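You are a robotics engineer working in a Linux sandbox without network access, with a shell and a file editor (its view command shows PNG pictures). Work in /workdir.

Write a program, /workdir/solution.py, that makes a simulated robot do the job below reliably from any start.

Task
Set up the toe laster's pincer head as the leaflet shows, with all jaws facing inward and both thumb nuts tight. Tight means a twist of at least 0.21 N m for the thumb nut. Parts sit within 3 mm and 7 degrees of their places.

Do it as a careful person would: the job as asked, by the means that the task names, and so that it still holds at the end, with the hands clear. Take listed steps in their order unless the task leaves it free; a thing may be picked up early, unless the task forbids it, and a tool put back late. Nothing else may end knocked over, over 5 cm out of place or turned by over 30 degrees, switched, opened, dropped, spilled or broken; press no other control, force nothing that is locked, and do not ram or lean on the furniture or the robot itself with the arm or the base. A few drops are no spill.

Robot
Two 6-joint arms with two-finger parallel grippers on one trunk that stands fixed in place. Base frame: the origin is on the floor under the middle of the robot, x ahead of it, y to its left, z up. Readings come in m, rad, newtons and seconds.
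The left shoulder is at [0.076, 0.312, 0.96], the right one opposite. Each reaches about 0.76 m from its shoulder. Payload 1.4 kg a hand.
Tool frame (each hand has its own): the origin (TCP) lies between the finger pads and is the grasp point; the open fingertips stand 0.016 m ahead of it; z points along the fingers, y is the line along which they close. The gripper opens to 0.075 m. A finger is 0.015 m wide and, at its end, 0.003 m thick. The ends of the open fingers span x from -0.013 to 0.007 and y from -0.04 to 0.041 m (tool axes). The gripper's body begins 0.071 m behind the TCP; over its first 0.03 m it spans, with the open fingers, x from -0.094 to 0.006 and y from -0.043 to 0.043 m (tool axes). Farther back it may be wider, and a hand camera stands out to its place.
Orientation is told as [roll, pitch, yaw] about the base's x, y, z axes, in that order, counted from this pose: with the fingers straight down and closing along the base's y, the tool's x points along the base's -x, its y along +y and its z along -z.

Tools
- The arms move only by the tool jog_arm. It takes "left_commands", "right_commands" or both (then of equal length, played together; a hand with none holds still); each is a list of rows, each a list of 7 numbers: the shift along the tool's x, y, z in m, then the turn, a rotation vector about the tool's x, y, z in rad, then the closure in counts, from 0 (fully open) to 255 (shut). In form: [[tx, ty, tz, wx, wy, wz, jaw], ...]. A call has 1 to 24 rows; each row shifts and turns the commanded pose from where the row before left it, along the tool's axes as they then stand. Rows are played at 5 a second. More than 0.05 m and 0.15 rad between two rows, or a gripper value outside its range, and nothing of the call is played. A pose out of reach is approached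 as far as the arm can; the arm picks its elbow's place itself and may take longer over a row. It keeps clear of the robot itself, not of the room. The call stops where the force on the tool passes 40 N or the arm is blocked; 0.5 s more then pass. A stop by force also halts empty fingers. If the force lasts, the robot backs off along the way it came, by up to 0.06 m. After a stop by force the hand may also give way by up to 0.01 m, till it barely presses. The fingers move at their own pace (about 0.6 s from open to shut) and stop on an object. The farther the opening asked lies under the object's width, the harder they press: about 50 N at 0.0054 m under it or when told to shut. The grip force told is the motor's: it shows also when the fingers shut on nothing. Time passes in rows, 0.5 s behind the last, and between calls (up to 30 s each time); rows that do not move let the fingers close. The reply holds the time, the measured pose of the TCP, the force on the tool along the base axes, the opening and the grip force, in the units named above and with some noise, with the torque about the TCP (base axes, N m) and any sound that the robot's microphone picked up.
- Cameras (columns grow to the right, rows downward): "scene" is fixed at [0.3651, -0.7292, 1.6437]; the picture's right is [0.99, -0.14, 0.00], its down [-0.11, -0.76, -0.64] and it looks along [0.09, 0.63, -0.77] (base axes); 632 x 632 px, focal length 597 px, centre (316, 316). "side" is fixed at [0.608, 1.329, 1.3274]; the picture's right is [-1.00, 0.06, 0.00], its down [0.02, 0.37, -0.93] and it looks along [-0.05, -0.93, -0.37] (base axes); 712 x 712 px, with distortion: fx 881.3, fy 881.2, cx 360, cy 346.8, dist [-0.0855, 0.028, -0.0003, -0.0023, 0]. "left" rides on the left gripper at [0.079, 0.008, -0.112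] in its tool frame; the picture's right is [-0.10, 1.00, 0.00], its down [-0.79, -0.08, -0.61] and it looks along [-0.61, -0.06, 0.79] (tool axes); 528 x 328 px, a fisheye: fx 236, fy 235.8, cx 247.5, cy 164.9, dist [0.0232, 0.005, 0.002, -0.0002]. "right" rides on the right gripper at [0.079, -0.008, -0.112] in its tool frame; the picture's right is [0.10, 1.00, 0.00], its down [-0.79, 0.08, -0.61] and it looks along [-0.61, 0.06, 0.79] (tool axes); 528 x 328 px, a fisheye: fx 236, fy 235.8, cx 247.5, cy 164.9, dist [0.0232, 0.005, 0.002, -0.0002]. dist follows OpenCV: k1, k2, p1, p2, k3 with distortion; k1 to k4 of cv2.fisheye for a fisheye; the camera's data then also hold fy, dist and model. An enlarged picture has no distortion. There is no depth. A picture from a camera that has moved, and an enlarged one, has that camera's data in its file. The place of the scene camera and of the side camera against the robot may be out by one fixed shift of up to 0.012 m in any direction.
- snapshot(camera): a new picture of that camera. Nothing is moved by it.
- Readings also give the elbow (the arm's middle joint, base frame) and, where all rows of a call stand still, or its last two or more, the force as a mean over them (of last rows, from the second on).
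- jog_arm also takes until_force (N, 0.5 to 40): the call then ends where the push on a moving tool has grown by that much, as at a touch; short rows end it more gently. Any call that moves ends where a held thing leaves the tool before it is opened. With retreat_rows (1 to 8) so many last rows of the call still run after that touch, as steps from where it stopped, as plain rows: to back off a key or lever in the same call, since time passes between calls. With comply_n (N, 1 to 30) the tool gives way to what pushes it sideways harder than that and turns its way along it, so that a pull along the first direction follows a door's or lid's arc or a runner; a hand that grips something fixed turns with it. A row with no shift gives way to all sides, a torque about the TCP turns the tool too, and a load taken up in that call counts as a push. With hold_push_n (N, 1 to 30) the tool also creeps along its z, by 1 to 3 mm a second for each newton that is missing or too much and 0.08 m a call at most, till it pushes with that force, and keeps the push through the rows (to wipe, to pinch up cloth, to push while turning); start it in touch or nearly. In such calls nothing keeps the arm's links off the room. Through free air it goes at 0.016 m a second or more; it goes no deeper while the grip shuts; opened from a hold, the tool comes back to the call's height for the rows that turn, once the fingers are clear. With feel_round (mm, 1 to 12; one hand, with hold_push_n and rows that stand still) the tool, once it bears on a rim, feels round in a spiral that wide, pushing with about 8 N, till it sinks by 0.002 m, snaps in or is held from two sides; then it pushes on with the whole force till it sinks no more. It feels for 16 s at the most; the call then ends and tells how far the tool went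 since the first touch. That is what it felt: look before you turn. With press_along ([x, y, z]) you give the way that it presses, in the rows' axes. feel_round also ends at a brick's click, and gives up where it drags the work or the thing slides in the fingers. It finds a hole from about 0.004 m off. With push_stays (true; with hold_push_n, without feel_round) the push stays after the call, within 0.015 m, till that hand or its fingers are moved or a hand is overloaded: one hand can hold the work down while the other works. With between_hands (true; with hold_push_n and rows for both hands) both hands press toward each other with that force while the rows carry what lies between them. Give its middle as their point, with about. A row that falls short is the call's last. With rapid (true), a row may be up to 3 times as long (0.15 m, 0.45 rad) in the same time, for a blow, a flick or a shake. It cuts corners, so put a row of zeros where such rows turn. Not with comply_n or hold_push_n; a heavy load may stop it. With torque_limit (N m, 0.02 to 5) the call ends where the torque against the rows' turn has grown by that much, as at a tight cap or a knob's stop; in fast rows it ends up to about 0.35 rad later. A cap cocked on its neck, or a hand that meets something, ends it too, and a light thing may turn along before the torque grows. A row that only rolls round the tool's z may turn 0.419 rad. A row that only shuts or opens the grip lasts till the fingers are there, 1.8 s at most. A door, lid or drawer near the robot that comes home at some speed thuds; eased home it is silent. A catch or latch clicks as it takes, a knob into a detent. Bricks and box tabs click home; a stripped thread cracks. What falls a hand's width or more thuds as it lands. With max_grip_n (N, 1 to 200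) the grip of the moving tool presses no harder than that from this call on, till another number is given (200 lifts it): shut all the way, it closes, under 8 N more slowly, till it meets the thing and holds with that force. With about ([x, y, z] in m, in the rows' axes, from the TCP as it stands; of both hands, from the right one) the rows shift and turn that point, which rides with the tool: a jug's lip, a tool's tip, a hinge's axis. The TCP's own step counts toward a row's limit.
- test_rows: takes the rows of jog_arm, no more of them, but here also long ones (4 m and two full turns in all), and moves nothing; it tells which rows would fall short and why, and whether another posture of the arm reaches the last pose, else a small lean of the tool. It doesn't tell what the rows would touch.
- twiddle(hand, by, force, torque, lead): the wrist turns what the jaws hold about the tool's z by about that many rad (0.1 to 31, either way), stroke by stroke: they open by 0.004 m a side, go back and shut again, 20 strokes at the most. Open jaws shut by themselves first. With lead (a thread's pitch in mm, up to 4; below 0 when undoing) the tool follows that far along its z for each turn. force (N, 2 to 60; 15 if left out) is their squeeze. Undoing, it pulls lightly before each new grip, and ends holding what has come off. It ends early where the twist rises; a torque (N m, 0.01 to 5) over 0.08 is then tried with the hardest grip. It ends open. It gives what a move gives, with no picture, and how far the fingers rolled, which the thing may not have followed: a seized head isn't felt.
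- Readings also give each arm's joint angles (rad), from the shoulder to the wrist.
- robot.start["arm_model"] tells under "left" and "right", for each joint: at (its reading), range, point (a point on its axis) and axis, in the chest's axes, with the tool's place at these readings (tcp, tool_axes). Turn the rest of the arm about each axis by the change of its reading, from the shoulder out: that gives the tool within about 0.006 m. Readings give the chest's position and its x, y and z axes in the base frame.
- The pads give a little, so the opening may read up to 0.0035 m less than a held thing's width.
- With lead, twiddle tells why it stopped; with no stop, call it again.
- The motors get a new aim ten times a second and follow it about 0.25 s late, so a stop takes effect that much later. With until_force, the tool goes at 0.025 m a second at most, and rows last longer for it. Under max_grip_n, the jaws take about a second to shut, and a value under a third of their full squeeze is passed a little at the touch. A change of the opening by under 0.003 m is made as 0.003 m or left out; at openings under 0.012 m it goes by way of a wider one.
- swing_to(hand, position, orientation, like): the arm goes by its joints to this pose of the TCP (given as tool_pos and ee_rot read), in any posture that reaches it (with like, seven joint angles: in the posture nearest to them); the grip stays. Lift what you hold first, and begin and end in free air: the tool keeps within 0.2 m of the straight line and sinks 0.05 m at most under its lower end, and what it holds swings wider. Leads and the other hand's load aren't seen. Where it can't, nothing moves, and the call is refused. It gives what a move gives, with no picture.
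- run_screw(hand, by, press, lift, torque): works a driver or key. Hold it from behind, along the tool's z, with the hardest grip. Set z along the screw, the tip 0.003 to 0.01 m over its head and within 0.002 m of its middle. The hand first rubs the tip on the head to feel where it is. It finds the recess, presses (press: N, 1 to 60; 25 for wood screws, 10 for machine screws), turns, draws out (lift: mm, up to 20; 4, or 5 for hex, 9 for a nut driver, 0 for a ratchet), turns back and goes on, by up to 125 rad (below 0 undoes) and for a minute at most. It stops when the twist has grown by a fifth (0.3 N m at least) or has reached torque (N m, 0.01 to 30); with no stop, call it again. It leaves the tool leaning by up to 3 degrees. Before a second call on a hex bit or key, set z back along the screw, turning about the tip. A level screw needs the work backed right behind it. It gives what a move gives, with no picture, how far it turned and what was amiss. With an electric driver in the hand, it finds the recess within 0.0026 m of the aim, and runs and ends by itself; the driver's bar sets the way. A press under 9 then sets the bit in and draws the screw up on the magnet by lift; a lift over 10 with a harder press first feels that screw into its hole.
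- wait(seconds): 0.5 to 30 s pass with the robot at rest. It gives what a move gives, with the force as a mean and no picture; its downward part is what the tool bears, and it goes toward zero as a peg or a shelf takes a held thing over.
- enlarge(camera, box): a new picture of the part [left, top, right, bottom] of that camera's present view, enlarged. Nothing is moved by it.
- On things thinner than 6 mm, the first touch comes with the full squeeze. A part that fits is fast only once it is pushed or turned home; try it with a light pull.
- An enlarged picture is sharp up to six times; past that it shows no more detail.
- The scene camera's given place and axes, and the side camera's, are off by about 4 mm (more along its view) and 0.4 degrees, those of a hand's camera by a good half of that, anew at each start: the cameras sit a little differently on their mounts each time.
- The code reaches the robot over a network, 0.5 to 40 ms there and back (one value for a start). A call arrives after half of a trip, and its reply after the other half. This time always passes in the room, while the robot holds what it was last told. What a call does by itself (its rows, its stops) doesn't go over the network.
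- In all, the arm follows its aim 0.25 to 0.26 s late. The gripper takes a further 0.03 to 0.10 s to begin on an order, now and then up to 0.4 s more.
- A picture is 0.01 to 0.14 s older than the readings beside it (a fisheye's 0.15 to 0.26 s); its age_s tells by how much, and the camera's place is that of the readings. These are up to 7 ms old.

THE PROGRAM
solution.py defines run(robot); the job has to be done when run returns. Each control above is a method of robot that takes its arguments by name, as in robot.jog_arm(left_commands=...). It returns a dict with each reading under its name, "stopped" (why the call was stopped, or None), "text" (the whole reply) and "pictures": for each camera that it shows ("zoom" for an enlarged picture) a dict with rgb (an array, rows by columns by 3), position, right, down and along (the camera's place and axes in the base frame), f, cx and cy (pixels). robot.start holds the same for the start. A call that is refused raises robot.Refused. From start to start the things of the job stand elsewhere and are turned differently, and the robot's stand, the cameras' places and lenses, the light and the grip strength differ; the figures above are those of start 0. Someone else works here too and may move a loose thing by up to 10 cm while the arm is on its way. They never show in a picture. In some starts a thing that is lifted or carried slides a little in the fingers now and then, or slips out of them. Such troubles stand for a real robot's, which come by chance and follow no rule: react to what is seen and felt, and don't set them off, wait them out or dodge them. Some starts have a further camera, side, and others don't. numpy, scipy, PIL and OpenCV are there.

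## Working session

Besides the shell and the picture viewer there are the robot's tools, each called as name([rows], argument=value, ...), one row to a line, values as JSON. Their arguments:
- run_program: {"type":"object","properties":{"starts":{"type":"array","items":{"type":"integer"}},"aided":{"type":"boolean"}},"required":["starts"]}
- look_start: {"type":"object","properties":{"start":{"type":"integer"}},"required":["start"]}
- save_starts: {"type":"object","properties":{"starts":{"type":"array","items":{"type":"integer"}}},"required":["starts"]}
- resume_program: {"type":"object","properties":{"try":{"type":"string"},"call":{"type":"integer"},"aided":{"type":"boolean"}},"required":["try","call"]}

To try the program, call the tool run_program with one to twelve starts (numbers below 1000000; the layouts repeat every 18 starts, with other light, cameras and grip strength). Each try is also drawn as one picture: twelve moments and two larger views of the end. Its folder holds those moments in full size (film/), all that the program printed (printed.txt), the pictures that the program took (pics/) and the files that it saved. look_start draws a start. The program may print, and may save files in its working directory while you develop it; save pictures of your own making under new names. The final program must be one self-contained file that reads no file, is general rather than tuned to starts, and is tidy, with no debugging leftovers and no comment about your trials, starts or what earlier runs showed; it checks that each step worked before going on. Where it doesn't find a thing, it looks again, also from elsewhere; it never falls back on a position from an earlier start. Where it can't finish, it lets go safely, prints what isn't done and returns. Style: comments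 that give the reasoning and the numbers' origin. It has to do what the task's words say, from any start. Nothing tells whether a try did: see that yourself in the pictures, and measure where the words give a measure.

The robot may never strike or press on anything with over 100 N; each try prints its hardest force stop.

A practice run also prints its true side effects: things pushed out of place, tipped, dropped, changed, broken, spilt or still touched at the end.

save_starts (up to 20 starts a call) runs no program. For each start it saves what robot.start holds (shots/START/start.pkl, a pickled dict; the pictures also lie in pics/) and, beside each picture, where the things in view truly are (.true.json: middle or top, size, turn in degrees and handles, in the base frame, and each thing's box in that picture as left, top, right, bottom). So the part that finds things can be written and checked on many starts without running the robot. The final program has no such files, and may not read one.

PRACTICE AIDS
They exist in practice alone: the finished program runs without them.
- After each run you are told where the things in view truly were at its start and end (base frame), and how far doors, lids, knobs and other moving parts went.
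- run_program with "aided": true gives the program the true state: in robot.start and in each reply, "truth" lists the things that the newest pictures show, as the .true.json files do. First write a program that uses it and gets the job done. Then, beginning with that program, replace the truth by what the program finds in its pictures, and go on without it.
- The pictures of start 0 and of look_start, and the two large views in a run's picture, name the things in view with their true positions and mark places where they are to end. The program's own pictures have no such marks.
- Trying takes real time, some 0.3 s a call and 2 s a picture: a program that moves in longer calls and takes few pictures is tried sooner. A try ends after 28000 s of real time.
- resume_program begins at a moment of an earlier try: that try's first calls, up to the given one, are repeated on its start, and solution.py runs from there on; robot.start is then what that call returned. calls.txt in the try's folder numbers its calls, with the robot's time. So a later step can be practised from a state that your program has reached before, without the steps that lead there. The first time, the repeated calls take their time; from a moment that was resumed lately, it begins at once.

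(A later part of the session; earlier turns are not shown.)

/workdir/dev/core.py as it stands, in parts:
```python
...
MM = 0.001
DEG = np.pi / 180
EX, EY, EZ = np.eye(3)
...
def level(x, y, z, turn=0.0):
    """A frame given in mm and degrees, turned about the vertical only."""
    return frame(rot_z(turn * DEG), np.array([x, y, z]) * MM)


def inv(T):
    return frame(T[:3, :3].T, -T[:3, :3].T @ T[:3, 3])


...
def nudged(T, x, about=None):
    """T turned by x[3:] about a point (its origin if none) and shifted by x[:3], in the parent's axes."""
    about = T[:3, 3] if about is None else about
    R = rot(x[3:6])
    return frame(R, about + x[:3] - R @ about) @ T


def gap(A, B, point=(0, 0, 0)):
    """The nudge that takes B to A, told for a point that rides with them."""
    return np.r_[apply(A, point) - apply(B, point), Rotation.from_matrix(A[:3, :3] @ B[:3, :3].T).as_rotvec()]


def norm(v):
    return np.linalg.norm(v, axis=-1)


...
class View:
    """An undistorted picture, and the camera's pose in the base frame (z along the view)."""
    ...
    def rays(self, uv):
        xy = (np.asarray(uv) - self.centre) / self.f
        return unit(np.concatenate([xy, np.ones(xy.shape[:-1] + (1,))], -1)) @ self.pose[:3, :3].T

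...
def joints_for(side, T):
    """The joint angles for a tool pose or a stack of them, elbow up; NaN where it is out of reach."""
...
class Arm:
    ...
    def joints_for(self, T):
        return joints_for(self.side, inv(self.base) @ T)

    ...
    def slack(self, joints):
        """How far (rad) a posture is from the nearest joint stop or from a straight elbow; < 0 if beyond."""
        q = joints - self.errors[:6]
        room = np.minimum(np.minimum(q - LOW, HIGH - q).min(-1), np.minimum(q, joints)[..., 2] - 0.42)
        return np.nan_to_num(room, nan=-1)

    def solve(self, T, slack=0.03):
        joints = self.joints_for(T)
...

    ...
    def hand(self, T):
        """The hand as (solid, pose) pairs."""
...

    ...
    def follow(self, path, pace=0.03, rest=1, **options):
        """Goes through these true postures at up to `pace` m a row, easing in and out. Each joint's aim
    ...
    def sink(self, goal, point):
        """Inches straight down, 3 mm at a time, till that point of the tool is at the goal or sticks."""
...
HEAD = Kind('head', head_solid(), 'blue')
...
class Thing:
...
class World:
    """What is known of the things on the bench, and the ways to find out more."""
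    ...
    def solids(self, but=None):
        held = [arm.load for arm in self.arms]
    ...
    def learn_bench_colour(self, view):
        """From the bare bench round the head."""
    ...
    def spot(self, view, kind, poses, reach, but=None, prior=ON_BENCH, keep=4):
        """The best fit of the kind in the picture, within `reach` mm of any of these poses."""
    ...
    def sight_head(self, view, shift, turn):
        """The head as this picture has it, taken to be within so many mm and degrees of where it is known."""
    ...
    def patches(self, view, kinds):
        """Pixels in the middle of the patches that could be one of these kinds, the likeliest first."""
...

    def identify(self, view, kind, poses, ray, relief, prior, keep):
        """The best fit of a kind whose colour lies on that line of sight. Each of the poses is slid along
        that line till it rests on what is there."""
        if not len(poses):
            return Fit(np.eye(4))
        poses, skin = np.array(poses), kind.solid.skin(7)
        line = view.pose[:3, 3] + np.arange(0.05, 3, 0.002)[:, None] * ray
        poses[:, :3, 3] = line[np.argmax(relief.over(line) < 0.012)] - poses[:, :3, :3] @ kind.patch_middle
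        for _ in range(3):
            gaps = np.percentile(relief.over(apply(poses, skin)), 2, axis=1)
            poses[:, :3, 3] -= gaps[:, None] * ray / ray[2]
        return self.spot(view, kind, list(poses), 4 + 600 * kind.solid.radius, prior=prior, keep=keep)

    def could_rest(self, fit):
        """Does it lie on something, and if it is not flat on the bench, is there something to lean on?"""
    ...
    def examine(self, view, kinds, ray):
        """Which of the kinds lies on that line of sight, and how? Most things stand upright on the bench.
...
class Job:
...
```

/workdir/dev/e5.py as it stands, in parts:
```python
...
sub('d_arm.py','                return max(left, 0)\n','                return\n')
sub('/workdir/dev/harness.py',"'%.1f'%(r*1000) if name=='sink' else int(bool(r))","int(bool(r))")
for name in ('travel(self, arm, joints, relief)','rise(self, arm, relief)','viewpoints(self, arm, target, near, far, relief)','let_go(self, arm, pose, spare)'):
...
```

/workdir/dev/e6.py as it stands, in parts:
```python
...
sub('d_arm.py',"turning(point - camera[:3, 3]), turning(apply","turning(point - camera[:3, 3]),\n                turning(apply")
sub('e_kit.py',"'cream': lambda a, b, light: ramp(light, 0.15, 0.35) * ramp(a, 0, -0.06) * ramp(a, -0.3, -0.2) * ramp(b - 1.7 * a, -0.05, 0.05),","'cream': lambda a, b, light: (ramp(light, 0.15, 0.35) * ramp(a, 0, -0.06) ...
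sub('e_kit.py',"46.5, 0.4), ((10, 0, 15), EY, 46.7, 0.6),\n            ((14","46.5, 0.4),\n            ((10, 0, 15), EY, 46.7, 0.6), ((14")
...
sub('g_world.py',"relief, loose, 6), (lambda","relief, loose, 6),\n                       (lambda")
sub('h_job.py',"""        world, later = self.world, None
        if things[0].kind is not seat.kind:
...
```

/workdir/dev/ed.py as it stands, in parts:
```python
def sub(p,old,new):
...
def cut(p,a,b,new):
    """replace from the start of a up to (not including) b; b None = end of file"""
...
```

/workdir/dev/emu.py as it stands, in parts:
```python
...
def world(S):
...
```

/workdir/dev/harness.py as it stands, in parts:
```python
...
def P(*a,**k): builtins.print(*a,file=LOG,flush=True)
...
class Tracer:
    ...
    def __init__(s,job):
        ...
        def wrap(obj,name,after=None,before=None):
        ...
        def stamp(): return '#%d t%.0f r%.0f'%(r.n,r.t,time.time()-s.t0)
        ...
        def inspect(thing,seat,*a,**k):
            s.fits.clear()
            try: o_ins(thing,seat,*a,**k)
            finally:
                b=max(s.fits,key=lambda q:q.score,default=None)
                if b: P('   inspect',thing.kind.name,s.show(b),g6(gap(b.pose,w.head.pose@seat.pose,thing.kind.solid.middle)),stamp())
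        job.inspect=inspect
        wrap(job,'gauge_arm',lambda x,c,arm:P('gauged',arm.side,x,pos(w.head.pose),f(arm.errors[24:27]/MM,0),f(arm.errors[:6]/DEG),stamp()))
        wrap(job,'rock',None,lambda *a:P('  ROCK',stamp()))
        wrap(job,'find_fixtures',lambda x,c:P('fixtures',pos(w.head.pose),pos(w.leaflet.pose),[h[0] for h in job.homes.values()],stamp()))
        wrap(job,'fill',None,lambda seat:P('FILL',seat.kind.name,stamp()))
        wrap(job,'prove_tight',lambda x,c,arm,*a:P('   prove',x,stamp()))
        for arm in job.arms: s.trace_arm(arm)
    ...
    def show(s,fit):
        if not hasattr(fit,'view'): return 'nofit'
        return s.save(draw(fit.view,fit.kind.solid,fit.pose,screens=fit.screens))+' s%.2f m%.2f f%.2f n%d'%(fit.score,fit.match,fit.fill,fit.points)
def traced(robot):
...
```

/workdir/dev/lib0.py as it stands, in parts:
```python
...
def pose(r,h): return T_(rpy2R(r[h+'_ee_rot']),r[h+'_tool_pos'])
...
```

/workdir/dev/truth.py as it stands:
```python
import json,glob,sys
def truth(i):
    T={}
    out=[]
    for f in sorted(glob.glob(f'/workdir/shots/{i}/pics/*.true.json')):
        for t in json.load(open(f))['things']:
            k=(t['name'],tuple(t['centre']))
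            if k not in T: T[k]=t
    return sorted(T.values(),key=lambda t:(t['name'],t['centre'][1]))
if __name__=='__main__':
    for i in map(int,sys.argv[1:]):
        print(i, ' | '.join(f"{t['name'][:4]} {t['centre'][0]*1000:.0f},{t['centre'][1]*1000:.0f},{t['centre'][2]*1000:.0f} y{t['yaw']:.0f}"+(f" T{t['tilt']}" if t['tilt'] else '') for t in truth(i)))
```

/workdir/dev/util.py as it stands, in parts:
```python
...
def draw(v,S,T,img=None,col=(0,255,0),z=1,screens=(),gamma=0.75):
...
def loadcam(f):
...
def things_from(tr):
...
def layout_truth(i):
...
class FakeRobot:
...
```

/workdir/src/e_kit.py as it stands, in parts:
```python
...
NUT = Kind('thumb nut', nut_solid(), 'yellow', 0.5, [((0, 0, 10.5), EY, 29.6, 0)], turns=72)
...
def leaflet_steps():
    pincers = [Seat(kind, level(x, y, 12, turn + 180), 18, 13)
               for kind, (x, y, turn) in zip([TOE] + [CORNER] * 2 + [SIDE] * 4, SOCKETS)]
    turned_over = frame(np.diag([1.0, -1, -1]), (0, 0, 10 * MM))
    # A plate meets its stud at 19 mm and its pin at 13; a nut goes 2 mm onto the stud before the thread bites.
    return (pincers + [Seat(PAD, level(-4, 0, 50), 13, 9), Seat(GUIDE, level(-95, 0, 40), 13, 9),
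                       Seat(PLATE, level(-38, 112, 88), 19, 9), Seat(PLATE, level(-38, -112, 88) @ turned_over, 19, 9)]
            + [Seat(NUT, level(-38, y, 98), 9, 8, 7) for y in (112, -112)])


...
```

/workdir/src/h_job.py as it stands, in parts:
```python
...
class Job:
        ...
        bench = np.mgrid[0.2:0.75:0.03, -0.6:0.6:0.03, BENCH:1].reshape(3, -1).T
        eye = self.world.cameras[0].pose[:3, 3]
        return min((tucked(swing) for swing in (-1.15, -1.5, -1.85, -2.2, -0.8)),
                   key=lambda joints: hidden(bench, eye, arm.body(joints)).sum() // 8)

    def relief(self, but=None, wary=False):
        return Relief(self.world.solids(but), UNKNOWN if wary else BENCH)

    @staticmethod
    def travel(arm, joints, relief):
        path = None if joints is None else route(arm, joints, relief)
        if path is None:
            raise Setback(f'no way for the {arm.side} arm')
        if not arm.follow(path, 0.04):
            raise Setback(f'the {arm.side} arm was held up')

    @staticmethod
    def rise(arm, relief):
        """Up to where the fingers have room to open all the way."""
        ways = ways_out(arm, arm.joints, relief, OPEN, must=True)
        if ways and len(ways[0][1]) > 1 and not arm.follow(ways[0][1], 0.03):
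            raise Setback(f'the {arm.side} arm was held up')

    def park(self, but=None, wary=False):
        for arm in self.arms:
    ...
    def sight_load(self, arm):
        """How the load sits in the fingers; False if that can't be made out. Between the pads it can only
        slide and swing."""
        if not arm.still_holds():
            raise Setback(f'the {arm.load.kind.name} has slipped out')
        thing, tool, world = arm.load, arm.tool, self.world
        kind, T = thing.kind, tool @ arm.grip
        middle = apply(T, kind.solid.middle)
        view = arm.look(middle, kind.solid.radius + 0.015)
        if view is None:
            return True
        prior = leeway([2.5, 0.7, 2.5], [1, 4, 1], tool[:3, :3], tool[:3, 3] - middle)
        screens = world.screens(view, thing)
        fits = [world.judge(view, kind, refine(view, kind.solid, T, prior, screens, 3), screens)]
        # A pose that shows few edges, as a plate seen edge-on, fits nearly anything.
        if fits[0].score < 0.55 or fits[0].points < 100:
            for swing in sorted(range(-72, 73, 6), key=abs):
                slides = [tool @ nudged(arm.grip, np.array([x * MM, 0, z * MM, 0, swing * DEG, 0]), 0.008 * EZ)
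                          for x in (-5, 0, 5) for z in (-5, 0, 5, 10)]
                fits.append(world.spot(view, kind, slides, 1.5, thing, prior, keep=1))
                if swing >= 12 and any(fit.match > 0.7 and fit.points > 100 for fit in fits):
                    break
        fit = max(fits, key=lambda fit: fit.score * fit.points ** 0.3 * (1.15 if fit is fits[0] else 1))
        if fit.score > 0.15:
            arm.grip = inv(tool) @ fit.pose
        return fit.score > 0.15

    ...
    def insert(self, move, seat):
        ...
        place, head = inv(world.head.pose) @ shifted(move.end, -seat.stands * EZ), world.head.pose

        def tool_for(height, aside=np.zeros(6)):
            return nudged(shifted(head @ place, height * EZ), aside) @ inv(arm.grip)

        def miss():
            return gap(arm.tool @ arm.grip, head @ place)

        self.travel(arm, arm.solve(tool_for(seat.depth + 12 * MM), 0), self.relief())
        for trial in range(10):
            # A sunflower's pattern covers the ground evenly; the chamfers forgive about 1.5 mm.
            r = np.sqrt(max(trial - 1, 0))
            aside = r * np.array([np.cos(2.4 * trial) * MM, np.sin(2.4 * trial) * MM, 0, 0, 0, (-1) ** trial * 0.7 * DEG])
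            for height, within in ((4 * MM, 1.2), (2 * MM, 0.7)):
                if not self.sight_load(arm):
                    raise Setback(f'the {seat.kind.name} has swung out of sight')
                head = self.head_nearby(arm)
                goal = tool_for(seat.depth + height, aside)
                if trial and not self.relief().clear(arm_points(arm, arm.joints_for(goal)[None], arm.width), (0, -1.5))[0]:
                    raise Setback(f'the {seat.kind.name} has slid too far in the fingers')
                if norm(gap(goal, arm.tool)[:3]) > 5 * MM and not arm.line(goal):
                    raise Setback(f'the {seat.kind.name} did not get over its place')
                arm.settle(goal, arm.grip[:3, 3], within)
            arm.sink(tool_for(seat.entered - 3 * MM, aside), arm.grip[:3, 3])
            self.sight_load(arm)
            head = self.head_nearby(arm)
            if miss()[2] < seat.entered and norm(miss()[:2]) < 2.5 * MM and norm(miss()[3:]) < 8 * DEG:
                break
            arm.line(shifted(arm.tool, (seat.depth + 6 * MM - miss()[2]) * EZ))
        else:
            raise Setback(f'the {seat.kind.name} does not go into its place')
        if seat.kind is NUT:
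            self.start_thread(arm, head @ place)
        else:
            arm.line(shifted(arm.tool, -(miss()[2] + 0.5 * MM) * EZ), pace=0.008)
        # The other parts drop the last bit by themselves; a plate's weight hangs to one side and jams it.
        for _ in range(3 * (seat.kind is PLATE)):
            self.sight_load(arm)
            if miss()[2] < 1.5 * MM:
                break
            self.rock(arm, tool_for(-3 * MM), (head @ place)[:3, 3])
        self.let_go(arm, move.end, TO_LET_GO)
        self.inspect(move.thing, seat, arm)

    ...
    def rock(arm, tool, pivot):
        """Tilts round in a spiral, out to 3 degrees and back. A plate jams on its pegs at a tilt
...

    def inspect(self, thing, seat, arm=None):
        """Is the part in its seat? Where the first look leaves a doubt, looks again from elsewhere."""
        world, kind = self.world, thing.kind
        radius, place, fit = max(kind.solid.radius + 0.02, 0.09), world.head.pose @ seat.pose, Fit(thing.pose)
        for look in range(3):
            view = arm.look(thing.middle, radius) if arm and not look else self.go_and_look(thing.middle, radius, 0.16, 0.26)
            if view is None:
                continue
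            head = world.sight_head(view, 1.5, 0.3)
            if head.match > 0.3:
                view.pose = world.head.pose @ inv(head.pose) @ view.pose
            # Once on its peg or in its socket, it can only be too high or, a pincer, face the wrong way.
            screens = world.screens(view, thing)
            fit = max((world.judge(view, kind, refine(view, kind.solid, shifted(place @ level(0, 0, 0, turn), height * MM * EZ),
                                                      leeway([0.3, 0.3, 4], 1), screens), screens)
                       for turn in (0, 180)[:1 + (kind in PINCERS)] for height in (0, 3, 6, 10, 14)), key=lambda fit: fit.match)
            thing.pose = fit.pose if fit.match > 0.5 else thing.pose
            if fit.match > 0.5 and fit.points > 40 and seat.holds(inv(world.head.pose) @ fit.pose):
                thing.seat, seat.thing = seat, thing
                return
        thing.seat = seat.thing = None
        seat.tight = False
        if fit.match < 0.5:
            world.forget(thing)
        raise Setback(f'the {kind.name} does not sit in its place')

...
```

```bash
cd /workdir; cat src/f_plan.py
```

```text
# ================================================================ planning

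class Relief:
    """The heights of all that stands on the bench, on a 2 mm grid. What is clear of it is also free
    to rise straight up."""

    CELL, ORIGIN, SHAPE = 2 * MM, np.array([-0.2, -1.0]), (700, 1000)
    # Margins beside and above things, in mm: four for work among the parts, and one for travel.
    BARE, TIGHT, FAIR, AMPLE, TRAVEL = (0, 1.4), (2, 1.4), (4, 1.4), (8, 1.4), (16, 14)

    def __init__(self, solids, floor=BENCH):
        self.heights = np.full(self.SHAPE, floor, np.float32)
        for solid, T in [(TRUNK, np.eye(4))] + solids:
            P = apply(T, solid.skin(1.5 if solid.radius < 0.22 else 2.5))
            np.maximum.at(self.heights.ravel(), self.cells(P), P[:, 2].astype(np.float32))
        self.swollen = {}

    def cells(self, P):
        i = ((P[..., 0] - self.ORIGIN[0]) / self.CELL).astype(np.int32).clip(0, self.SHAPE[0] - 1)
        j = ((P[..., 1] - self.ORIGIN[1]) / self.CELL).astype(np.int32).clip(0, self.SHAPE[1] - 1)
        return i * self.SHAPE[1] + j

    def over(self, P):
        """How high the points are over what lies below them."""
        return P[..., 2] - self.heights.ravel()[self.cells(P)]

    def clear(self, P, margin):
        """Are all the points (along the last axis but one) that far from everything?"""
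        if margin not in self.swollen:
            disc = cv2.getStructuringElement(cv2.MORPH_ELLIPSE, (margin[0] + 1,) * 2)
            self.swollen[margin] = cv2.dilate(self.heights, disc).ravel() + margin[1] * MM
        return (P[..., 2] > self.swollen[margin][self.cells(P)]).all(-1)

    def hides(self, point, eyes):
        """For a stack of eyes: is the line of sight to the point cut off?"""
        line = np.linspace(0.08, 0.7, 20)[:, None] * (eyes - point)[:, None] + point
        return (self.over(line) < 0).any(-1)


def swollen_skin(solid, step, by):
    return np.vstack([P + by * MM * np.sign(P - P.mean(0)) for P in (p.skin(step * MM) for p in solid.prisms)])


# The arm as points: dense at the fingertips, sparse and with some mm to spare farther up.
FINGER_POINTS = np.vstack([p.skin(step * MM) for p, step in zip(FINGERS[1].prisms, (4, 5, 8, 11, 14, 20))])
HAND_POINTS = np.vstack([swollen_skin(PALM, 16, 3), swollen_skin(HAND_CAMERA, 10, 3)])
WRIST_POINTS, FOREARM_POINTS = swollen_skin(WRIST, 25, 6), swollen_skin(FOREARM, 45, 6)


def arm_points(arm, joints, opening, load=None):
    """For a stack of postures: points all over the arm and on its load (points in the tool frame)."""
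    frames = arm.links(joints)
    T = frames[5] @ FLANGE
    aside = np.reshape(opening, (-1, 1, 1)) / 2 * T[:, None, :3, 1]
    parts = [apply(T, FINGER_POINTS) + aside, apply(T, FINGER_POINTS * [1, -1, 1]) - aside, apply(T, HAND_POINTS),
             apply(frames[4], WRIST_POINTS), apply(frames[2], FOREARM_POINTS)]
    return np.concatenate(parts + ([] if load is None else [apply(T, load)]), 1)


def backed(T, by):
    """The tool pose drawn back along its fingers."""
    return shifted(T, -by * T[..., :3, 2])


APPROACH = 0.045        # the fingers come in along their length from this far off
LIFT = 0.03             # a part rises by this much before it goes sideways: sockets are 18 mm deep
TO_PICK, TO_LET_GO = 0.011, 0.006    # how much wider than the part the fingers stand
STOP_COST = 3.0         # a stop on the bench is worth as much as a grip that is poor in every way
AWKWARD = 3.8           # a pick that costs more than this has the fingers brush something


def grip_costs(arm, kind, grips, pose, relief, spare, among=None):
    """What each grip (columns) costs on a thing at that pose or at those alike (rows), with the fingers
    `spare` wider than it; inf where it can't be done."""
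    tools = (pose @ kind.alike)[:, None] @ grips.poses
    costs = np.full(tools.shape[:2], np.inf)
    possible = tools[..., 2, 2] < -0.25
    k = np.nonzero(possible if among is None else possible & among)
    ways = [tools[k], backed(tools[k], APPROACH / 3), backed(tools[k], APPROACH), shifted(tools[k], LIFT * EZ)]
    joints = arm.joints_for(np.array(ways))
    slack = arm.slack(joints).min(0, initial=9)
    tilt = np.arccos(-ways[0][:, 2, 2].clip(-1, 1))
    cost = grips.dislikes[k[1]] + 0.6 * (tilt / (45 * DEG)) ** 2
    # Near its stops the arm has no room for corrections, and with a straight elbow it is least exact.
    cost += 1.2 * np.maximum(ramp(slack, 0.35, 0.05), ramp(joints[0, :, 2], 1.1, 0.47)) ** 2
    cost += 1.5 * relief.hides(apply(pose, kind.solid.middle), apply(ways[2], arm.mount[None, :3, 3])[:, 0])
    for failed in arm.failures:
        cost += 1.5 * (norm(ways[0][:, :3, 3] - failed[:3, 3]) < 0.04) * ramp((ways[0] * failed)[:, :3, :3].sum((1, 2)), 2.6, 3)
    opening = np.minimum(grips.widths[k[1]] + spare, OPEN)
    for some in np.array_split(np.flatnonzero(slack > 0.06), len(slack) // 300 + 1):
        P = np.concatenate([arm_points(arm, q[some], opening[some]) for q in joints[:3]], 1)
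        # A grip that the hand has already is not given up for a graze.
        kept = some[grips.in_hand[k[1][some]] & relief.clear(P, (0, -1.5))]
        costs[k[0][kept], k[1][kept]] = cost[kept] + 4
        for margin, extra in ((Relief.BARE, 3), (Relief.TIGHT, 1.2), (Relief.FAIR, 0.4), (Relief.AMPLE, 0)):
            ok = relief.clear(P, margin)
            some, P = some[ok], P[ok]
            costs[k[0][some], k[1][some]] = cost[some] + extra
    return costs


def pick_cost(arms, kind, pose, relief):
    return min(grip_costs(arm, kind, kind.grips, pose, relief, TO_PICK).min() for arm in arms)


class Move:
    """One pick and place: the thing, taken as lying at `start`, goes to `end` in that grip."""

    def __init__(self, cost, arm, thing, grip, width, start, end, last):
        self.cost, self.arm, self.thing, self.grip, self.width = cost, arm, thing, grip, width
        self.start, self.end, self.last = start, end, last


def plan(arms, thing, goal, relief, stops=(), later=None):
    """The first move of the cheapest way to the goal, by up to three of the stops; None if there is none.
    A thing that is in a hand starts out in the grip that it has. later: if the thing's turn has not yet
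    come, the relief as it will then be; it has to wait at a stop."""
    kind, grips = thing.kind, thing.kind.grips
    holding = [arm for arm in arms if arm.load is thing]
    if holding:
        grips = grips.and_also(inv(holding[0].grip), holding[0].held_width)
    count = len(grips.poses)

    def both_arms(pose, spare, among=None):
        among = [None] * len(arms) if among is None else among.reshape(len(arms), count)
        costs = np.hstack([grip_costs(arm, kind, grips, pose, relief, spare, some) for arm, some in zip(arms, among)])
        return costs.min(0), (pose @ kind.alike)[costs.argmin(0)]

    if holding:
        first, starts = np.full(len(arms) * count, np.inf), [thing.pose] * len(arms) * count
        first[(arms.index(holding[0]) + 1) * count - 1] = 0
    else:
        first, starts = both_arms(thing.pose, TO_PICK)
    relief = later or relief
    last, ends = both_arms(goal, TO_LET_GO, np.tile(grips.dislikes < SHAKY, len(arms)))
    last = 1.5 * last       # the seat is where precision counts
    options = [(first + last + (np.inf if later else 0), ends, True)]
    if len(stops) and np.isfinite(first).any() and np.isfinite(last).any():
        for among in (np.isfinite(first) | np.isfinite(last), None):
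            at, poses = map(np.array, zip(*[both_arms(stop, TO_PICK, among) for stop in stops]))
            onward = (at + last).min(1)
            for _ in range(2):
                onward = np.minimum(onward, STOP_COST + (at + (at + onward[:, None]).min(0)).min(1))
            options += [(first + at[n] + STOP_COST + onward[n], poses[n], False) for n in range(len(stops))]
            if min(option[0].min() for option in options) < np.inf:
                break
    costs, poses, is_last = min(options, key=lambda option: option[0].min())
    g = costs.argmin()
    if costs[g] < np.inf:
        arm, grip, width = arms[g // count], grips.poses[g % count], grips.widths[g % count]
        return Move(costs[g], arm, thing, grip, width, starts[g], poses[g], is_last)
    return None


def plan_stroke(arms, nut, relief):
    """The arm, and the tool's poses in the nut's frame, for the longest easy clockwise stroke."""
    best = (-np.inf, None, None)
    steps = len(NUT.alike)
    for arm in arms:
        costs = grip_costs(arm, NUT, NUT.grips, nut, relief, TO_PICK)
        for length in range(steps // 8, steps * 165 // 360 + 2):     # up to 165 degrees fit in one call
            runs = (np.arange(steps)[:, None] - np.arange(length)) % steps
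            worth = 1.5 * np.log(length - 1) - costs[runs].max(1)
            k, g = np.unravel_index(worth.argmax(), worth.shape)
            if worth[k, g] > best[0]:
                best = (worth[k, g], arm, NUT.alike[runs[k]] @ NUT.grips.poses[g])
    return best[1:]


def free_spots(relief, ground, need, goal):
    """A few places within the outline `ground` with `need` of free bench all round."""
    grid = np.mgrid[0.2:0.7:0.02, -0.45:0.45:0.02].reshape(2, -1).T
    grid = grid[inside(grid, ground, np.roll(ground, -1, 0))]
    taken = relief.heights > BENCH + 2 * MM
    room = cv2.distanceTransform((~taken).astype(np.uint8), cv2.DIST_L2, 3).ravel()[relief.cells(grid)] * relief.CELL
    # Best are spots that both arms reach with ease, and then those on the way to the goal.
    reach = np.array([norm(grid - shoulder(side)[:2]) for side in MIRROR])
    cramped = 0.15 * ramp(room, need + 0.06, need + 0.015) + 9 * (room < need + 0.015) + 0.1 * ramp(grid[:, 0], 0.29, 0.2)
    spots = []
    for far in [reach.max(0)] * 3 + [abs(r - 0.36) + 0.3 * norm(grid - goal[:2, 3]) for r in reach]:
        cost = far + cramped + sum(9 * (norm(grid - spot) < 0.06) for spot in spots)
        if cost.min() < 9:
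            spots.append(grid[cost.argmin()])
    return spots


def stops_for(thing, relief, ground, goal):
    """Poses on free bench in which the thing could be put down for a new grip."""
    solid, lying = thing.kind.solid, thing.pose[2, 2] * goal[2, 2] < 0.9
    rests = thing.kind.rests if lying else [max(thing.kind.rests, key=lambda T: T[2, :3] @ goal[2, :3])]
    spots = free_spots(relief, ground, solid.radius if lying else norm((solid.corners - solid.middle)[:, :2]).max(), goal)
    return [shifted(T, np.r_[spot - apply(T, solid.middle)[:2], BENCH])
            for spot in spots for T in thing.kind.turned(rests, 45 if lying else 20)]


# The tool's attitudes, up to 55 degrees from straight down and some 20 degrees apart.
ATTITUDES = np.array([frame(rot(tilt * DEG * rot_z(2 * np.pi * k / n) @ EX) @ rot_z(roll * DEG) @ DOWN)
                      for tilt, n in ((0, 1), (20, 8), (35, 12), (45, 16), (55, 16))
                      for k in range(n) for roll in range(0, 360, 30)])
PUSH_STEP, PUSH_GAP = 0.025, 0.012      # pushes are planned in such steps, and begin this far from the thing
SHUT_TIPS = apply(ATTITUDES, np.vstack([FINGER_POINTS, FINGER_POINTS * [1, -1, 1]])[np.tile(FINGER_POINTS[:, 2] > -0.04, 2)])


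def slant(T):
    return 0.3 * (np.arccos(-T[:, 2, 2]) / (45 * DEG)) ** 2


def at_side(contact, way, tall):
    """The tool poses from which the shut fingers can push that way at a thing's foot, and their costs."""
    lowest = SHUT_TIPS[..., 2].min(1, keepdims=True)
    middles = apply(ATTITUDES, [TIP])[:, 0] * [1, 1, 0]
    # Fingers that lean over the thing meet its upper edge; past 45 degrees they would only press it down.
    ahead = [np.where(SHUT_TIPS[..., 2] - lowest < height, SHUT_TIPS @ way, -9).max(1)
             for height in (4 * MM, min(tall - 3 * MM, 0.02))]
    lean = (ahead[1] - ahead[0]) / min(tall, 0.023)
    T = shifted(ATTITUDES, contact - middles - np.outer(ahead[1] - middles @ way + PUSH_GAP, way) - lowest * EZ)[lean < 0.8]
    costs = (slant(ATTITUDES) + 2 * ramp(lean, 0.2, 0.8))[lean < 0.8]
    # Just over the bench or, where the thing is tall enough, just over the head's base plate.
    heights = [height for height in (3 * MM, 15 * MM) if height < tall - 4 * MM]
    return np.vstack([shifted(T, h * EZ) for h in heights]), np.concatenate([costs + 40 * h for h in heights])


def on_top(contact):
    """Tool poses in which the corner of one fingertip is 3 mm over that point, their costs, and the
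    openings. They are drawn at random, since it may be a narrow gap that the hand has to reach through."""
    T = np.tile(np.eye(4), (20000, 1, 1))
    T[:, :3, :3] = Rotation.from_quat(RANDOM.normal(size=(len(T), 4))).as_matrix()
    T = T[T[:, 2, 2] < -0.5]
    openings, sides = RANDOM.choice(np.linspace(0, OPEN, 6), len(T)), RANDOM.choice([1, -1], len(T))
    corners = TIP + np.outer(sides * (openings / 2 + 1.5 * MM), EY) - np.outer((T[:, 2, 0] / 0.2).clip(-1, 1) * 6.5 * MM, EX)
    return shifted(T, contact + 3 * MM * EZ - apply(T, corners[:, None])[:, 0]), slant(T), openings


def slides(thing, relief):
    """For all ways to push the thing or to drag it: the direction, the poses that it passes step by step,
    whether it is a drag, and the tool poses to begin from with their costs and the fingers' openings."""
    skin = apply(thing.pose, thing.kind.solid.skin(3))
    centre, floor, tall = skin.mean(0), skin[:, 2].min(), np.ptp(skin[:, 2])
    low, spread = skin[skin[:, 2] < floor + 0.02] - centre, np.mean(norm((skin - centre)[:, :2]) ** 2)
    touching = (relief.over(skin) < -2 * MM).sum()

    def course(lever, way):
        """Sliding on the bench, it turns as a free body of its shape would."""
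        T, poses = np.eye(4), []
        for k in range(40):
            r, v = T[:3, :3] @ lever, way * PUSH_STEP / 5
            v = (spread * v + r * (r @ v)) / (spread + r @ r)
            T = nudged(T, np.r_[v, np.cross(r, v) / spread], apply(T, centre))
            if abs(heading(T)) > 50 * DEG or (relief.over(apply(T, skin)) < -2 * MM).sum() > touching + 2:
                break
            poses += [T @ thing.pose] * (k % 5 == 4)
        return poses

    for way in [rot_z(a * DEG) @ EX for a in range(0, 360, 15)]:
        # A plate is too heavy to follow a fingertip on its top, and the rest would topple; so would a
        # nut, which stands on its collar, if the fingertip were not behind its middle.
        poses = course(np.zeros(3), way) if thing.kind in (NUT, PAD) and abs(thing.pose[2, 2]) > 0.99 else []
        if poses:
            yield way, poses, True, *on_top(np.r_[centre[:2], floor + tall] - 7 * MM * way)
        side = np.cross(EZ, way)
        for offset in np.arange(-3, 4) * 0.024:
            first = [(low @ way)[abs(low @ side - offset - d) < 3 * MM].min(initial=9) for d in (-5 * MM, 0, 5 * MM)]
            lever = first[1] * way + offset * side
            # On a face that is over 30 degrees askew the fingertip would slip off.
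            poses = course(lever, way) if max(first) < 1 and abs(first[2] - first[0]) < 6 * MM else []
            if poses:
                yield way, poses, False, *at_side(np.r_[(centre + lever)[:2], floor], way, tall), 0


class Push:
    """The fingers set out from the tool pose `start` to take the thing by `stroke` to `end`: they drag it
    by its top, or push at its side."""

    def __init__(self, cost, arm, thing, drags, opening, start, stroke, end):
        self.cost, self.arm, self.thing, self.drags, self.opening = cost, arm, thing, drags, opening
        self.start, self.stroke, self.end = start, stroke, end


def plan_push(arms, thing, relief, with_it, limit):
    """The first stretch of the push that makes the thing easiest to pick, if that costs under the limit."""
    best = None
    for way, poses, drags, T, dislikes, openings in slides(thing, relief):
        whole = (min(len(poses), 2) * PUSH_STEP + PUSH_GAP * (not drags)) * way
        openings, options = np.broadcast_to(openings, len(T)), []
        for arm in arms:
            joints = arm.joints_for(np.array([T, shifted(T, whole), backed(T, APPROACH), shifted(T, whole / 2)]))
            slack = arm.slack(joints).min(0)
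            costs = 1 + dislikes + ramp(slack, 0.35, 0.05) ** 2
            for failed in arm.failures:
                costs += 1.5 * (norm(T[:, :3, 3] - failed[:3, 3]) < 0.03) * ramp((T * failed)[:, :3, :3].sum((1, 2)), 2.4, 3)
            k = np.flatnonzero(slack > 0.06)
            k = k[costs[k].argsort()[:400]]
            for margin, extra in ((Relief.TIGHT, 1), (Relief.FAIR, 0.3), (Relief.AMPLE, 0)):
                for q, among in zip(joints, (with_it, relief) * 2):
                    k = k[among.clear(arm_points(arm, q[k], openings[k]), margin)]
                k = k[:60]
                options += [(costs[n] + extra, arm, openings[n], T[n]) for n in k[:1]]
        if options:
            cost, arm, opening, start = min(options, key=lambda option: option[0])
            before = np.inf
            for n, pose in enumerate(poses):
                if cost + 0.15 * n > (best.cost if best else limit):
                    break
                # It may not go quite as far as reckoned.
                after = pick_cost(arms, thing.kind, pose, relief)
                total, before = cost + 0.15 * n + min(max(before, after), after + 1), after
                if total < (best.cost if best else limit):
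                    best = Push(total, arm, thing, drags, opening, start, min(n + 1, 2) * PUSH_STEP * way, poses[min(n, 1)])
    return best


def plan_shed(arm, relief, ground):
    """The tool pose that has the load lowest over a free spot of the bench, however it is held; or None."""
    load = apply(arm.grip, arm.load.kind.solid.skin(7))
    fingers = (FINGER_POINTS + arm.width / 2 * EY) * [[[1, 1, 1]], [[1, -1, 1]]]
    lowest = apply(ATTITUDES, np.vstack([load, *fingers]))[..., 2].min(1)
    middles = apply(ATTITUDES, [load.mean(0)])[:, 0]
    for spot in free_spots(relief, ground, arm.load.kind.solid.radius, arm.tool):
        T = shifted(ATTITUDES, np.c_[spot - middles[:, :2], BENCH + 2 * MM - lowest])
        joints = arm.joints_for(np.array([T, backed(T, APPROACH), shifted(T, LIFT * EZ)]))
        k = np.flatnonzero(arm.slack(joints).min(0) > 0.1)
        k = k[relief.clear(arm_points(arm, joints[0, k], arm.width + TO_PICK), Relief.FAIR)]
        if len(k):
            return T[k[(middles[:, 2] - lowest)[k].argmin()]]
    return None


def free(arm, joints, relief, margin, opening=None):
    """For a stack of postures: are the arm and its load that far from everything?"""
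    load = None if arm.load is None else apply(arm.grip, arm.load.kind.solid.skin(7))
    return relief.clear(arm_points(arm, joints, arm.width if opening is None else opening, load), margin)


def ways_out(arm, joints, relief, opening=None, must=False):
    """(cost, postures) of the ways from that posture up out of the clutter. must: the arm is there already,
    so that even a way that grazes something is better than none."""
    T, ways = arm.tool_at(joints), []
    inward = unit((shoulder(arm.side) - T[:3, 3]) * [1, 1, 0])
    steps = np.arange(0, 0.24, 0.012)
    # Straight up is safe by the relief's nature. At full stretch the arm has to draw in or tip up instead.
    paths = [arm.joints_for(np.array([shifted(T, h * d) for h in steps]))
             for d in (EZ, unit(EZ + 0.5 * inward), unit(EZ + 1.5 * inward), -T[:3, 2])]
    paths.append(joints - np.outer(steps / 0.5, np.eye(6)[1]))
    for n, path in enumerate(paths):
        path[0] = joints
        path = path[:np.argmin(np.r_[True, arm.slack(path[1:]) > min(0.02, arm.slack(joints) - 0.01), False])]
        near, grazes = ((n > 0) * np.r_[0, np.cumsum(~free(arm, path, relief, margin)[1:])]
                        for margin in (Relief.FAIR, Relief.BARE))
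        clear = np.flatnonzero(free(arm, path, relief, Relief.TRAVEL, opening) & (must | (grazes == 0)))
        ways += [(steps[k] + 0.03 * (n > 0) + 0.1 * near[k] + grazes[k], path[:k + 1]) for k in clear[::2]]
    return sorted(ways, key=lambda way: way[0])


# The posture the arms start in, but for the swing about the shoulder: high and drawn in.
TUCKED = np.array([0, 0.09, 1.645, 1.4, np.pi / 2, 0])


def tucked(swing):
    return np.r_[swing, TUCKED[1:]]


def route(arm, goal, relief):
    """Postures that lead to the goal: up out of the clutter, across with room to spare, and down."""
    ups, downs = ways_out(arm, arm.joints, relief, must=True), ways_out(arm, goal, relief)
    pairs = sorted(((a[0] + b[0], a[1], b[1]) for a in ups for b in downs), key=lambda pair: pair[0])
    for drawn_in in (False, True):
        for _, up, down in pairs[:30] + pairs[30::len(pairs) // 60 + 1]:
            corners = [up[-1], down[-1]]
            if drawn_in:
                corners[1:1] = [np.r_[q[0], TUCKED[1:4], q[4:]] for q in corners]
            across = np.vstack([np.linspace(a, b, int(abs(b - a).max() / 0.03) + 2) for a, b in zip(corners, corners[1:])])
            if all(free(arm, some, relief, Relief.TRAVEL).all() for some in (across[::8], across)):
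                return np.vstack([up, across, down[::-1]])
    return None
```

```bash
cd /workdir/dev; export OMP_NUM_THREADS=1 OPENBLAS_NUM_THREADS=1; cat an_ins.py; python3 an_ins.py ../runs/04[2346]_* | cut -c1-200 | tail -40
```

```text
import re,sys,glob,collections,numpy as np
ENT={'toe':13,'corner':13,'side':13,'insole':9,'last':9,'wiper':9,'thumb':8}
def vec(l): return np.array(re.search(r'\[([-\d. ]+)\]',l).group(1).split(),float)
out=collections.defaultdict(list)
for d in sys.argv[1:]:
    L=open(d+'/o.txt').read().split('\n');cur=None
    for i,l in enumerate(L):
        if l.startswith('  way') and 'held' in l and ' seat' in l:
            k=l.split()[1];cur=[];out[k].append((d.split('start')[1],re.search(r'>(\d+)',l).group(1),cur))
        if l.startswith('  PUSH') or l.startswith('FILL'): cur=None
        if l.startswith('    head'): hz=vec(l)[2]
        if l.startswith('      sink') and cur is not None:
            nxt=[x for x in L[i+1:i+4] if x.startswith('    head')];ld=[x for x in L[i+1:i+3] if x.startswith('    load')]
            if nxt: cur.append(ENT[k]-3-vec(l)[2]-(vec(nxt[0])[2]-hz)-vec(ld[0])[2])
for k,v in out.items():
    print(k,len(v),collections.Counter(len(c) for _,_,c in v))
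    if k in('thumb','wiper'): print('   ','; '.join(f"{s}/{t}:"+','.join('%.1f'%h for h in c) for s,t,c in v))
insole 10 Counter({1: 8, 2: 1, 3: 1})
last 12 Counter({1: 9, 0: 2, 2: 1})
wiper 20 Counter({1: 17, 2: 2, 4: 1})
    13/0:5.8; 13/0:5.9; 4/22:5.5; 4/0:5.6; 118/30:18.7,13.5,19.1,5.6; 118/11:6.7; 119/1:5.8; 119/0:3.7; 125/40:19.9,7.9; 125/10:5.1; 201/0:5.0; 201/0:5.7; 203/0:7.6; 203/0:5.0; 204/30:5.6; 204/0:6.2; 
toe 8 Counter({1: 8})
corner 16 Counter({1: 14, 2: 1, 3: 1})
side 34 Counter({1: 27, 2: 3, 3: 2, 0: 2})
thumb 18 Counter({1: 13, 2: 3, 10: 1, 4: 1})
    118/30:8.7,8.1; 118/41:8.1; 119/10:6.9; 119/11:6.9; 125/10:7.4; 125/30:8.0; 201/1:7.6; 201/31:9.5,9.0,10.1,9.8,9.6,9.8,8.6,9.9,9.7,9.9; 201/36:9.6,9.2,9.9,9.6; 201/1:8.1,7.8; 203/2:7.2; 203/11:6.3
```

```bash
cd /workdir/dev; cp -r ../src ../src_046; cat > e1.py <<'EOF'
from ed import *
cut('h_job.py',"        # A pose that shows few edges, as a plate seen edge-on","        if fit.score > 0.15:","""        # A pose that shows few edges, as a plate seen edge-on, fits nearly anything.
        if fits[0].score < 0.6 or fits[0].points < 100:
            for swing in sorted(range(-72, 73, 6), key=abs):
                slides = [tool @ nudged(arm.grip, np.array([x * MM, 0, z * MM, 0, swing * DEG, 0]), 0.008 * EZ)
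                          for x in range(-15, 16, 5) for z in range(-10, 31, 5)]
                fits.append(world.spot(view, kind, slides, 1.5, thing, prior, keep=1))
                if swing >= 12 and any(fit.match > 0.7 and fit.points > 100 for fit in fits):
                    break
        # Between fits that are about as good, the one that needs less to have happened is the likelier.
        fit = max(fits, key=lambda fit: fit.score * fit.points ** 0.3 * (1.15 if fit is fits[0] else 1)
                  * np.exp(-norm(gap(fit.pose, T)[3:]) / (150 * DEG)))
""")
sub('h_job.py',"""        self.travel(arm, arm.solve(tool_for(seat.depth + 12 * MM), 0), self.relief())
""","""        # As high as is in reach, so that it strikes nothing if it slides down in the fingers on the way.
        aloft = [arm.solve(tool_for(seat.depth + height * MM), 0) for height in (30, 20, 12)]
        self.travel(arm, next((joints for joints in aloft if joints is not None), None), self.relief())
""")
sub('h_job.py',"""            arm.sink(tool_for(seat.entered - 3 * MM, aside), arm.grip[:3, 3])
            self.sight_load(arm)
""","""            low = tool_for(seat.entered - 3 * MM, aside)
            arm.sink(low, arm.grip[:3, 3])
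            # A stud's end leads a nut on less than a socket does a pincer, so the nut is made to feel for it.
            if trial and seat.kind is NUT and miss()[2] > seat.entered:
                self.stir(arm, low, (head @ place)[:3, 3], 4 * MM, 0)
                arm.sink(low, arm.grip[:3, 3])
            self.sight_load(arm)
""")
sub('h_job.py',"""            self.rock(arm, tool_for(-3 * MM), (head @ place)[:3, 3])
""","""            self.stir(arm, tool_for(-3 * MM), (head @ place)[:3, 3], 0, 3 * DEG)
""")
sub('h_job.py',"""        # The other parts drop the last bit by themselves; a plate's weight hangs to one side and jams it.
""","""        # The other parts drop the last bit by themselves. A plate's weight hangs to one side, and a tilt of
        # about 2 degrees jams it on its pegs; rocked, it slides on each time that it passes level.
""")
cut('h_job.py',"    @staticmethod\n    def rock(","    def inspect(",'''    @staticmethod
    def stir(arm, tool, pivot, shift, tilt):
        """Goes round that pose in a spiral, out to this shift aside and this tilt about the pivot, and back."""
        turn = np.linspace(0, 6 * np.pi, 40)
        spiral = np.sin(turn / 6)[:, None] * np.c_[np.cos(turn), np.sin(turn), 0 * turn]
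        path = arm.joints_for(np.array([nudged(tool, np.r_[shift * way, tilt * way], pivot) for way in spiral]))
        arm.follow(path[arm.slack(path) > -0.01], 0.002 if shift else 0.008)

''')
sub('e_kit.py',"level(-38, y, 98), 9, 8, 7)","level(-38, y, 98), 9, 8.5, 7)")
sub('/workdir/dev/harness.py',"wrap(job,'rock',None,lambda *a:P('  ROCK',stamp()))","wrap(job,'stir',None,lambda *a:P('  ROCK',a[3:],stamp()))")
EOF
python3 e1.py; python3 build.py; grep -n 'thumb nut\|scan' ../runs/046_start201/o.txt | cut -c1-140 | sed -n '/v22[0-9]/,$p' | head -50
```

```text
666:  scan right v228 #982 t1273 r1639 missing ['thumb nut']
667:  scan scene v229 #987 t1285 r1650 missing ['thumb nut']
668:  scan left v230 #989 t1290 r1654 missing ['thumb nut']
669:  scan right v231 #994 t1304 r1667 missing ['thumb nut']
670:  scan right v232 #997 t1310 r1675 missing ['thumb nut']
671:  scan right v233 #1001 t1319 r1686 missing ['thumb nut']
672:  scan right v234 #1005 t1325 r1693 missing ['thumb nut']
673:  scan left v235 #1009 t1338 r1703 missing ['thumb nut']
674:  scan left v236 #1012 t1343 r1707 missing ['thumb nut']
675:  scan left v237 #1015 t1353 r1714 missing ['thumb nut']
676:  scan right v238 #1020 t1366 r1727 missing ['thumb nut']
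677:  scan right v239 #1024 t1375 r1737 missing ['thumb nut']
678:  scan right v240 #1029 t1381 r1749 missing ['thumb nut']
679:  scan right v241 #1032 t1389 r1756 missing ['thumb nut']
680:  scan right v242 #1034 t1394 r1760 missing ['thumb nut']
681:Setback: no thumb nut is to be seen.
682:  scan scene v243 #1039 t1398 r1766 missing ['thumb nut']
683:  scan right v244 #1044 t1411 r1778 missing ['thumb nut']
684:  scan right v245 #1050 t1420 r1792 missing ['thumb nut']
685:  scan right v246 #1052 t1427 r1796 missing ['thumb nut']
686:  scan right v247 #1055 t1432 r1803 missing ['thumb nut']
687:  scan right v248 #1059 t1443 r1815 missing ['thumb nut']
688:  scan right v249 #1063 t1448 r1822 missing ['thumb nut']
689:  scan right v250 #1066 t1453 r1829 missing []
690:    + thumb nut [348 -200 844]y0T12 v251 s0.56 m0.62 f0.89 n124
691:  way thumb nut right [348 -200 844]y75T12 cost 0.7 tilt 12>0 w30 seat #1066 t1453 r1832
692:    sight thumb nut v252 s0.65 m0.71 f0.91 n173 [2.0 -2.2 1.2 -8.6 -7.4 -0.1]
698:  way thumb nut right held cost 0.0 tilt 2>1 w30 seat #1077 t1476 r1849
728:   inspect thumb nut v266 s0.79 m0.86 f0.83 n177 [-0.1 -0.1 6.3 0.2 0.1 0.0] #1116 t1507 r1897
796:   inspect thumb nut v268 s0.79 m0.86 f0.93 n166 [0.1 -0.1 -0.1 0.4 -0.2 0.0] #1253 t1846 r2211
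797:The head is set up and both thumb nuts are tight.
```

```bash
cd /workdir/dev; export OMP_NUM_THREADS=1 OPENBLAS_NUM_THREADS=1; sed -n '990,995p;1039,1051p' ../runs/046_start201/calls.txt | cut -c1-200; cat > t14.py <<'EOF'
from util import *
import re
run='046_start201'
files=sorted(glob.glob(f'../runs/{run}/pics/*zoom.png'),key=lambda f:int(os.path.basename(f).split('_')[0]))
g=lambda f:cv2.resize(cv2.imread(f,0),(24,24),interpolation=cv2.INTER_AREA).astype(float).ravel()
G=np.array([g(f) for f in files]);ims=[]
for n in (231,244,245):
    a=g(f'../runs/{run}/v{n}.jpg');k=np.argmax([np.corrcoef(a,x)[0,1] for x in G]);print(n,files[k:k+4])
    ims+=[cv2.resize(cv2.imread(f),(300,300)) for f in files[k:k+4]]
cv2.imwrite('../view/m.jpg',np.vstack([np.hstack(ims[i:i+4]) for i in (0,4,8)]))
EOF
python3 t14.py
```

```text
990 1293.8 s jog_arm
991 1299.2 s jog_arm
992 1304.1 s jog_arm
993 1304.1 s enlarge
994 1304.2 s enlarge
995 1310.2 s jog_arm
1039 1398.1 s enlarge
1040 1404.3 s jog_arm
1041 1409.7 s jog_arm
1042 1410.6 s jog_arm
1043 1410.6 s enlarge
1044 1410.7 s enlarge
1045 1413.9 s swing_to
1046 1419.2 s jog_arm
1047 1420.5 s jog_arm
1048 1420.5 s enlarge
1049 1420.6 s enlarge
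1050 1423.0 s enlarge
1051 1427.1 s jog_arm
231 ['../runs/046_start201/pics/1052_zoom.png', '../runs/046_start201/pics/1053_zoom.png', '../runs/046_start201/pics/1055_zoom.png', '../runs/046_start201/pics/1056_zoom.png']
244 ['../runs/046_start201/pics/1104_zoom.png', '../runs/046_start201/pics/1105_zoom.png', '../runs/046_start201/pics/1109_zoom.png', '../runs/046_start201/pics/1110_zoom.png']
245 ['../runs/046_start201/pics/1109_zoom.png', '../runs/046_start201/pics/1110_zoom.png', '../runs/046_start201/pics/1111_zoom.png', '../runs/046_start201/pics/1113_zoom.png']
```

View /workdir/view/m.jpg

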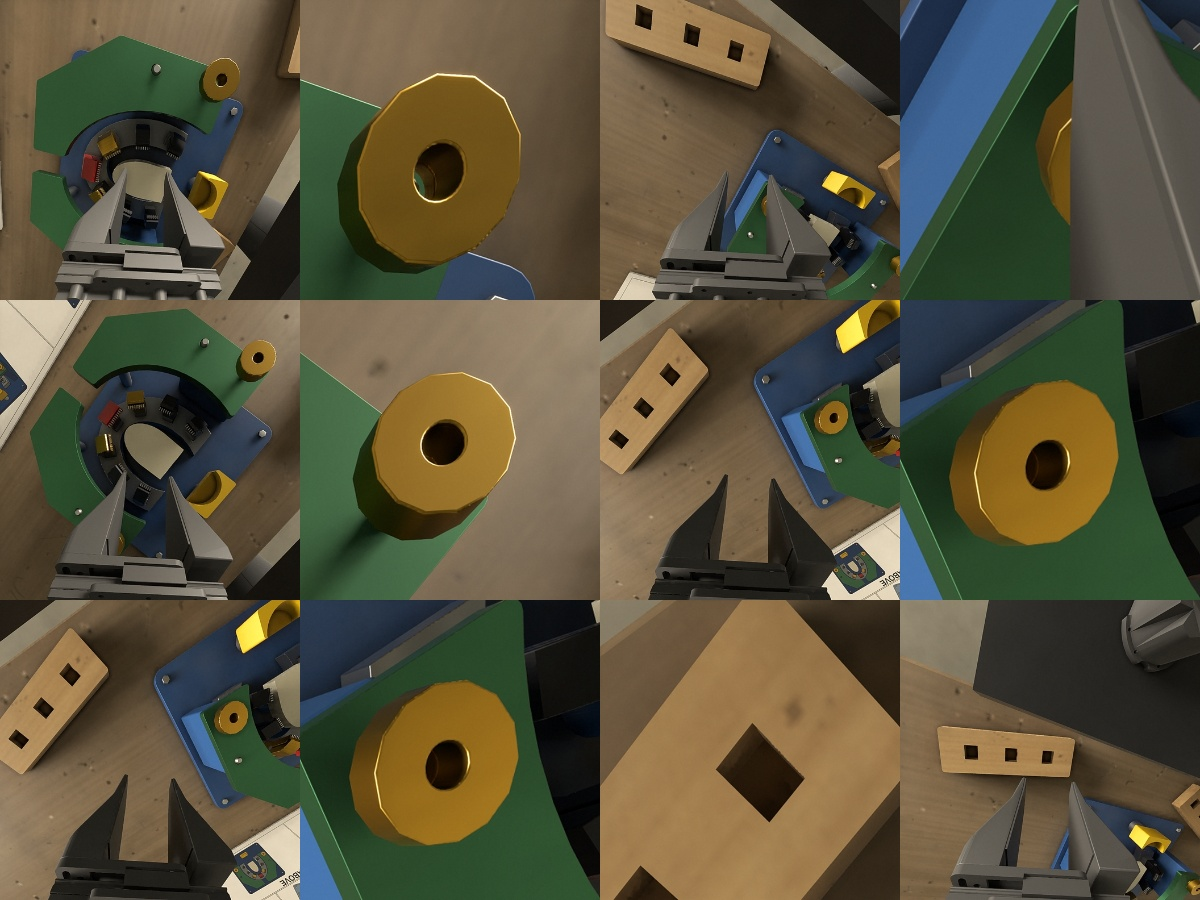

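```bash
cd /workdir/dev; export OMP_NUM_THREADS=1 OPENBLAS_NUM_THREADS=1; grep -m3 'gauged\|fixtures' ../runs/046_start201/o.txt; cat > t15.py <<'EOF'
from util import *
r=FakeRobot(3);job=Job(r);w=job.world;arm=w.arms[1];arm.width=0.036
head=[t for t in things_from(layout_truth(3)) if t.kind is HEAD][0];w.head=head;w.things=[head]
for s in w.seats:
    if s is not w.seats[-1]:
        t=Thing(s.kind,head.pose@s.pose);t.seat=s;s.thing=t;w.things.append(t)
print([ (head.pose@s.pose)[:3,3] for s in w.seats[-2:]])
if len(sys.argv)>1:
    w.things.remove(w.seats[-2].thing)
def screens(view,but=None): return w.solids(but)+arm.hand(view.pose@inv(arm.mount))
w.screens=screens
ims=[]
for a,b in ((1052,1053),(1104,1105),(1109,1110)):
    view,close=(View(loadcam(f'../runs/046_start201/pics/{n}_zoom')) for n in (a,b));view.camera=close.camera=arm
    fit=w.sight_head(view,60,8);C=head.pose@inv(fit.pose);view.pose=C@view.pose;close.pose=C@close.pose
    w.learn_bench_colour(view)
    ps=w.patches(view,[NUT]);ray=view.rays(ps[0])
    oj=World.judge;log=[]
    oi=World.identify
    def ident(*a,**k):
        f=oi(w,*a,**k);print('   identify',len(a[2]),'s%.2f m%.2f'%(f.score,f.match),(f.pose[:3,3]/MM).round(0),'rest',f.score and w.could_rest(f));return f
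    w.identify=ident
    t0=time.time();fit2=w.examine(close,[NUT],ray);print(a,'head',round(fit.match,2),'nut',round(fit2.score,2),(fit2.pose[:3,3]/MM).round(0),round(time.time()-t0,1))
    ims.append(cv2.resize(draw(close,NUT.solid,fit2.pose,draw(close,HEAD.solid,head.pose,col=(0,0,255))),(400,400)))
cv2.imwrite('../view/m.jpg',np.hstack(ims))
EOF
python3 t15.py 1
```

```text
fixtures [391 -86 740]y0 [618 -120 742]y2 [np.float64(-1.15), np.float64(-2.2)] #2 t0 r3
gauged left 9 [389 -89 740]y0 [7 11 -1] [-0.2 0.4 -0.7 1.1 0.2 -0.7] #25 t46 r47
gauged right 9 [389 -91 740]y0 [1 10 1] [0.5 1.0 -0.1 -1.4 0.8 -2.1] #49 t100 r97Traceback (most recent call last):
  File "/workdir/dev/t15.py", line 3, in <module>
    head=[t for t in things_from(layout_truth(3)) if t.kind is HEAD][0];w.head=head;w.things=[head]
         ~~~~~~~~~~~~~~~~~~~~~~~~~~~~~~~~~~~~~~~~~~~~~~~~~~~~~~~~~~~^^^
IndexError: list index out of range
```

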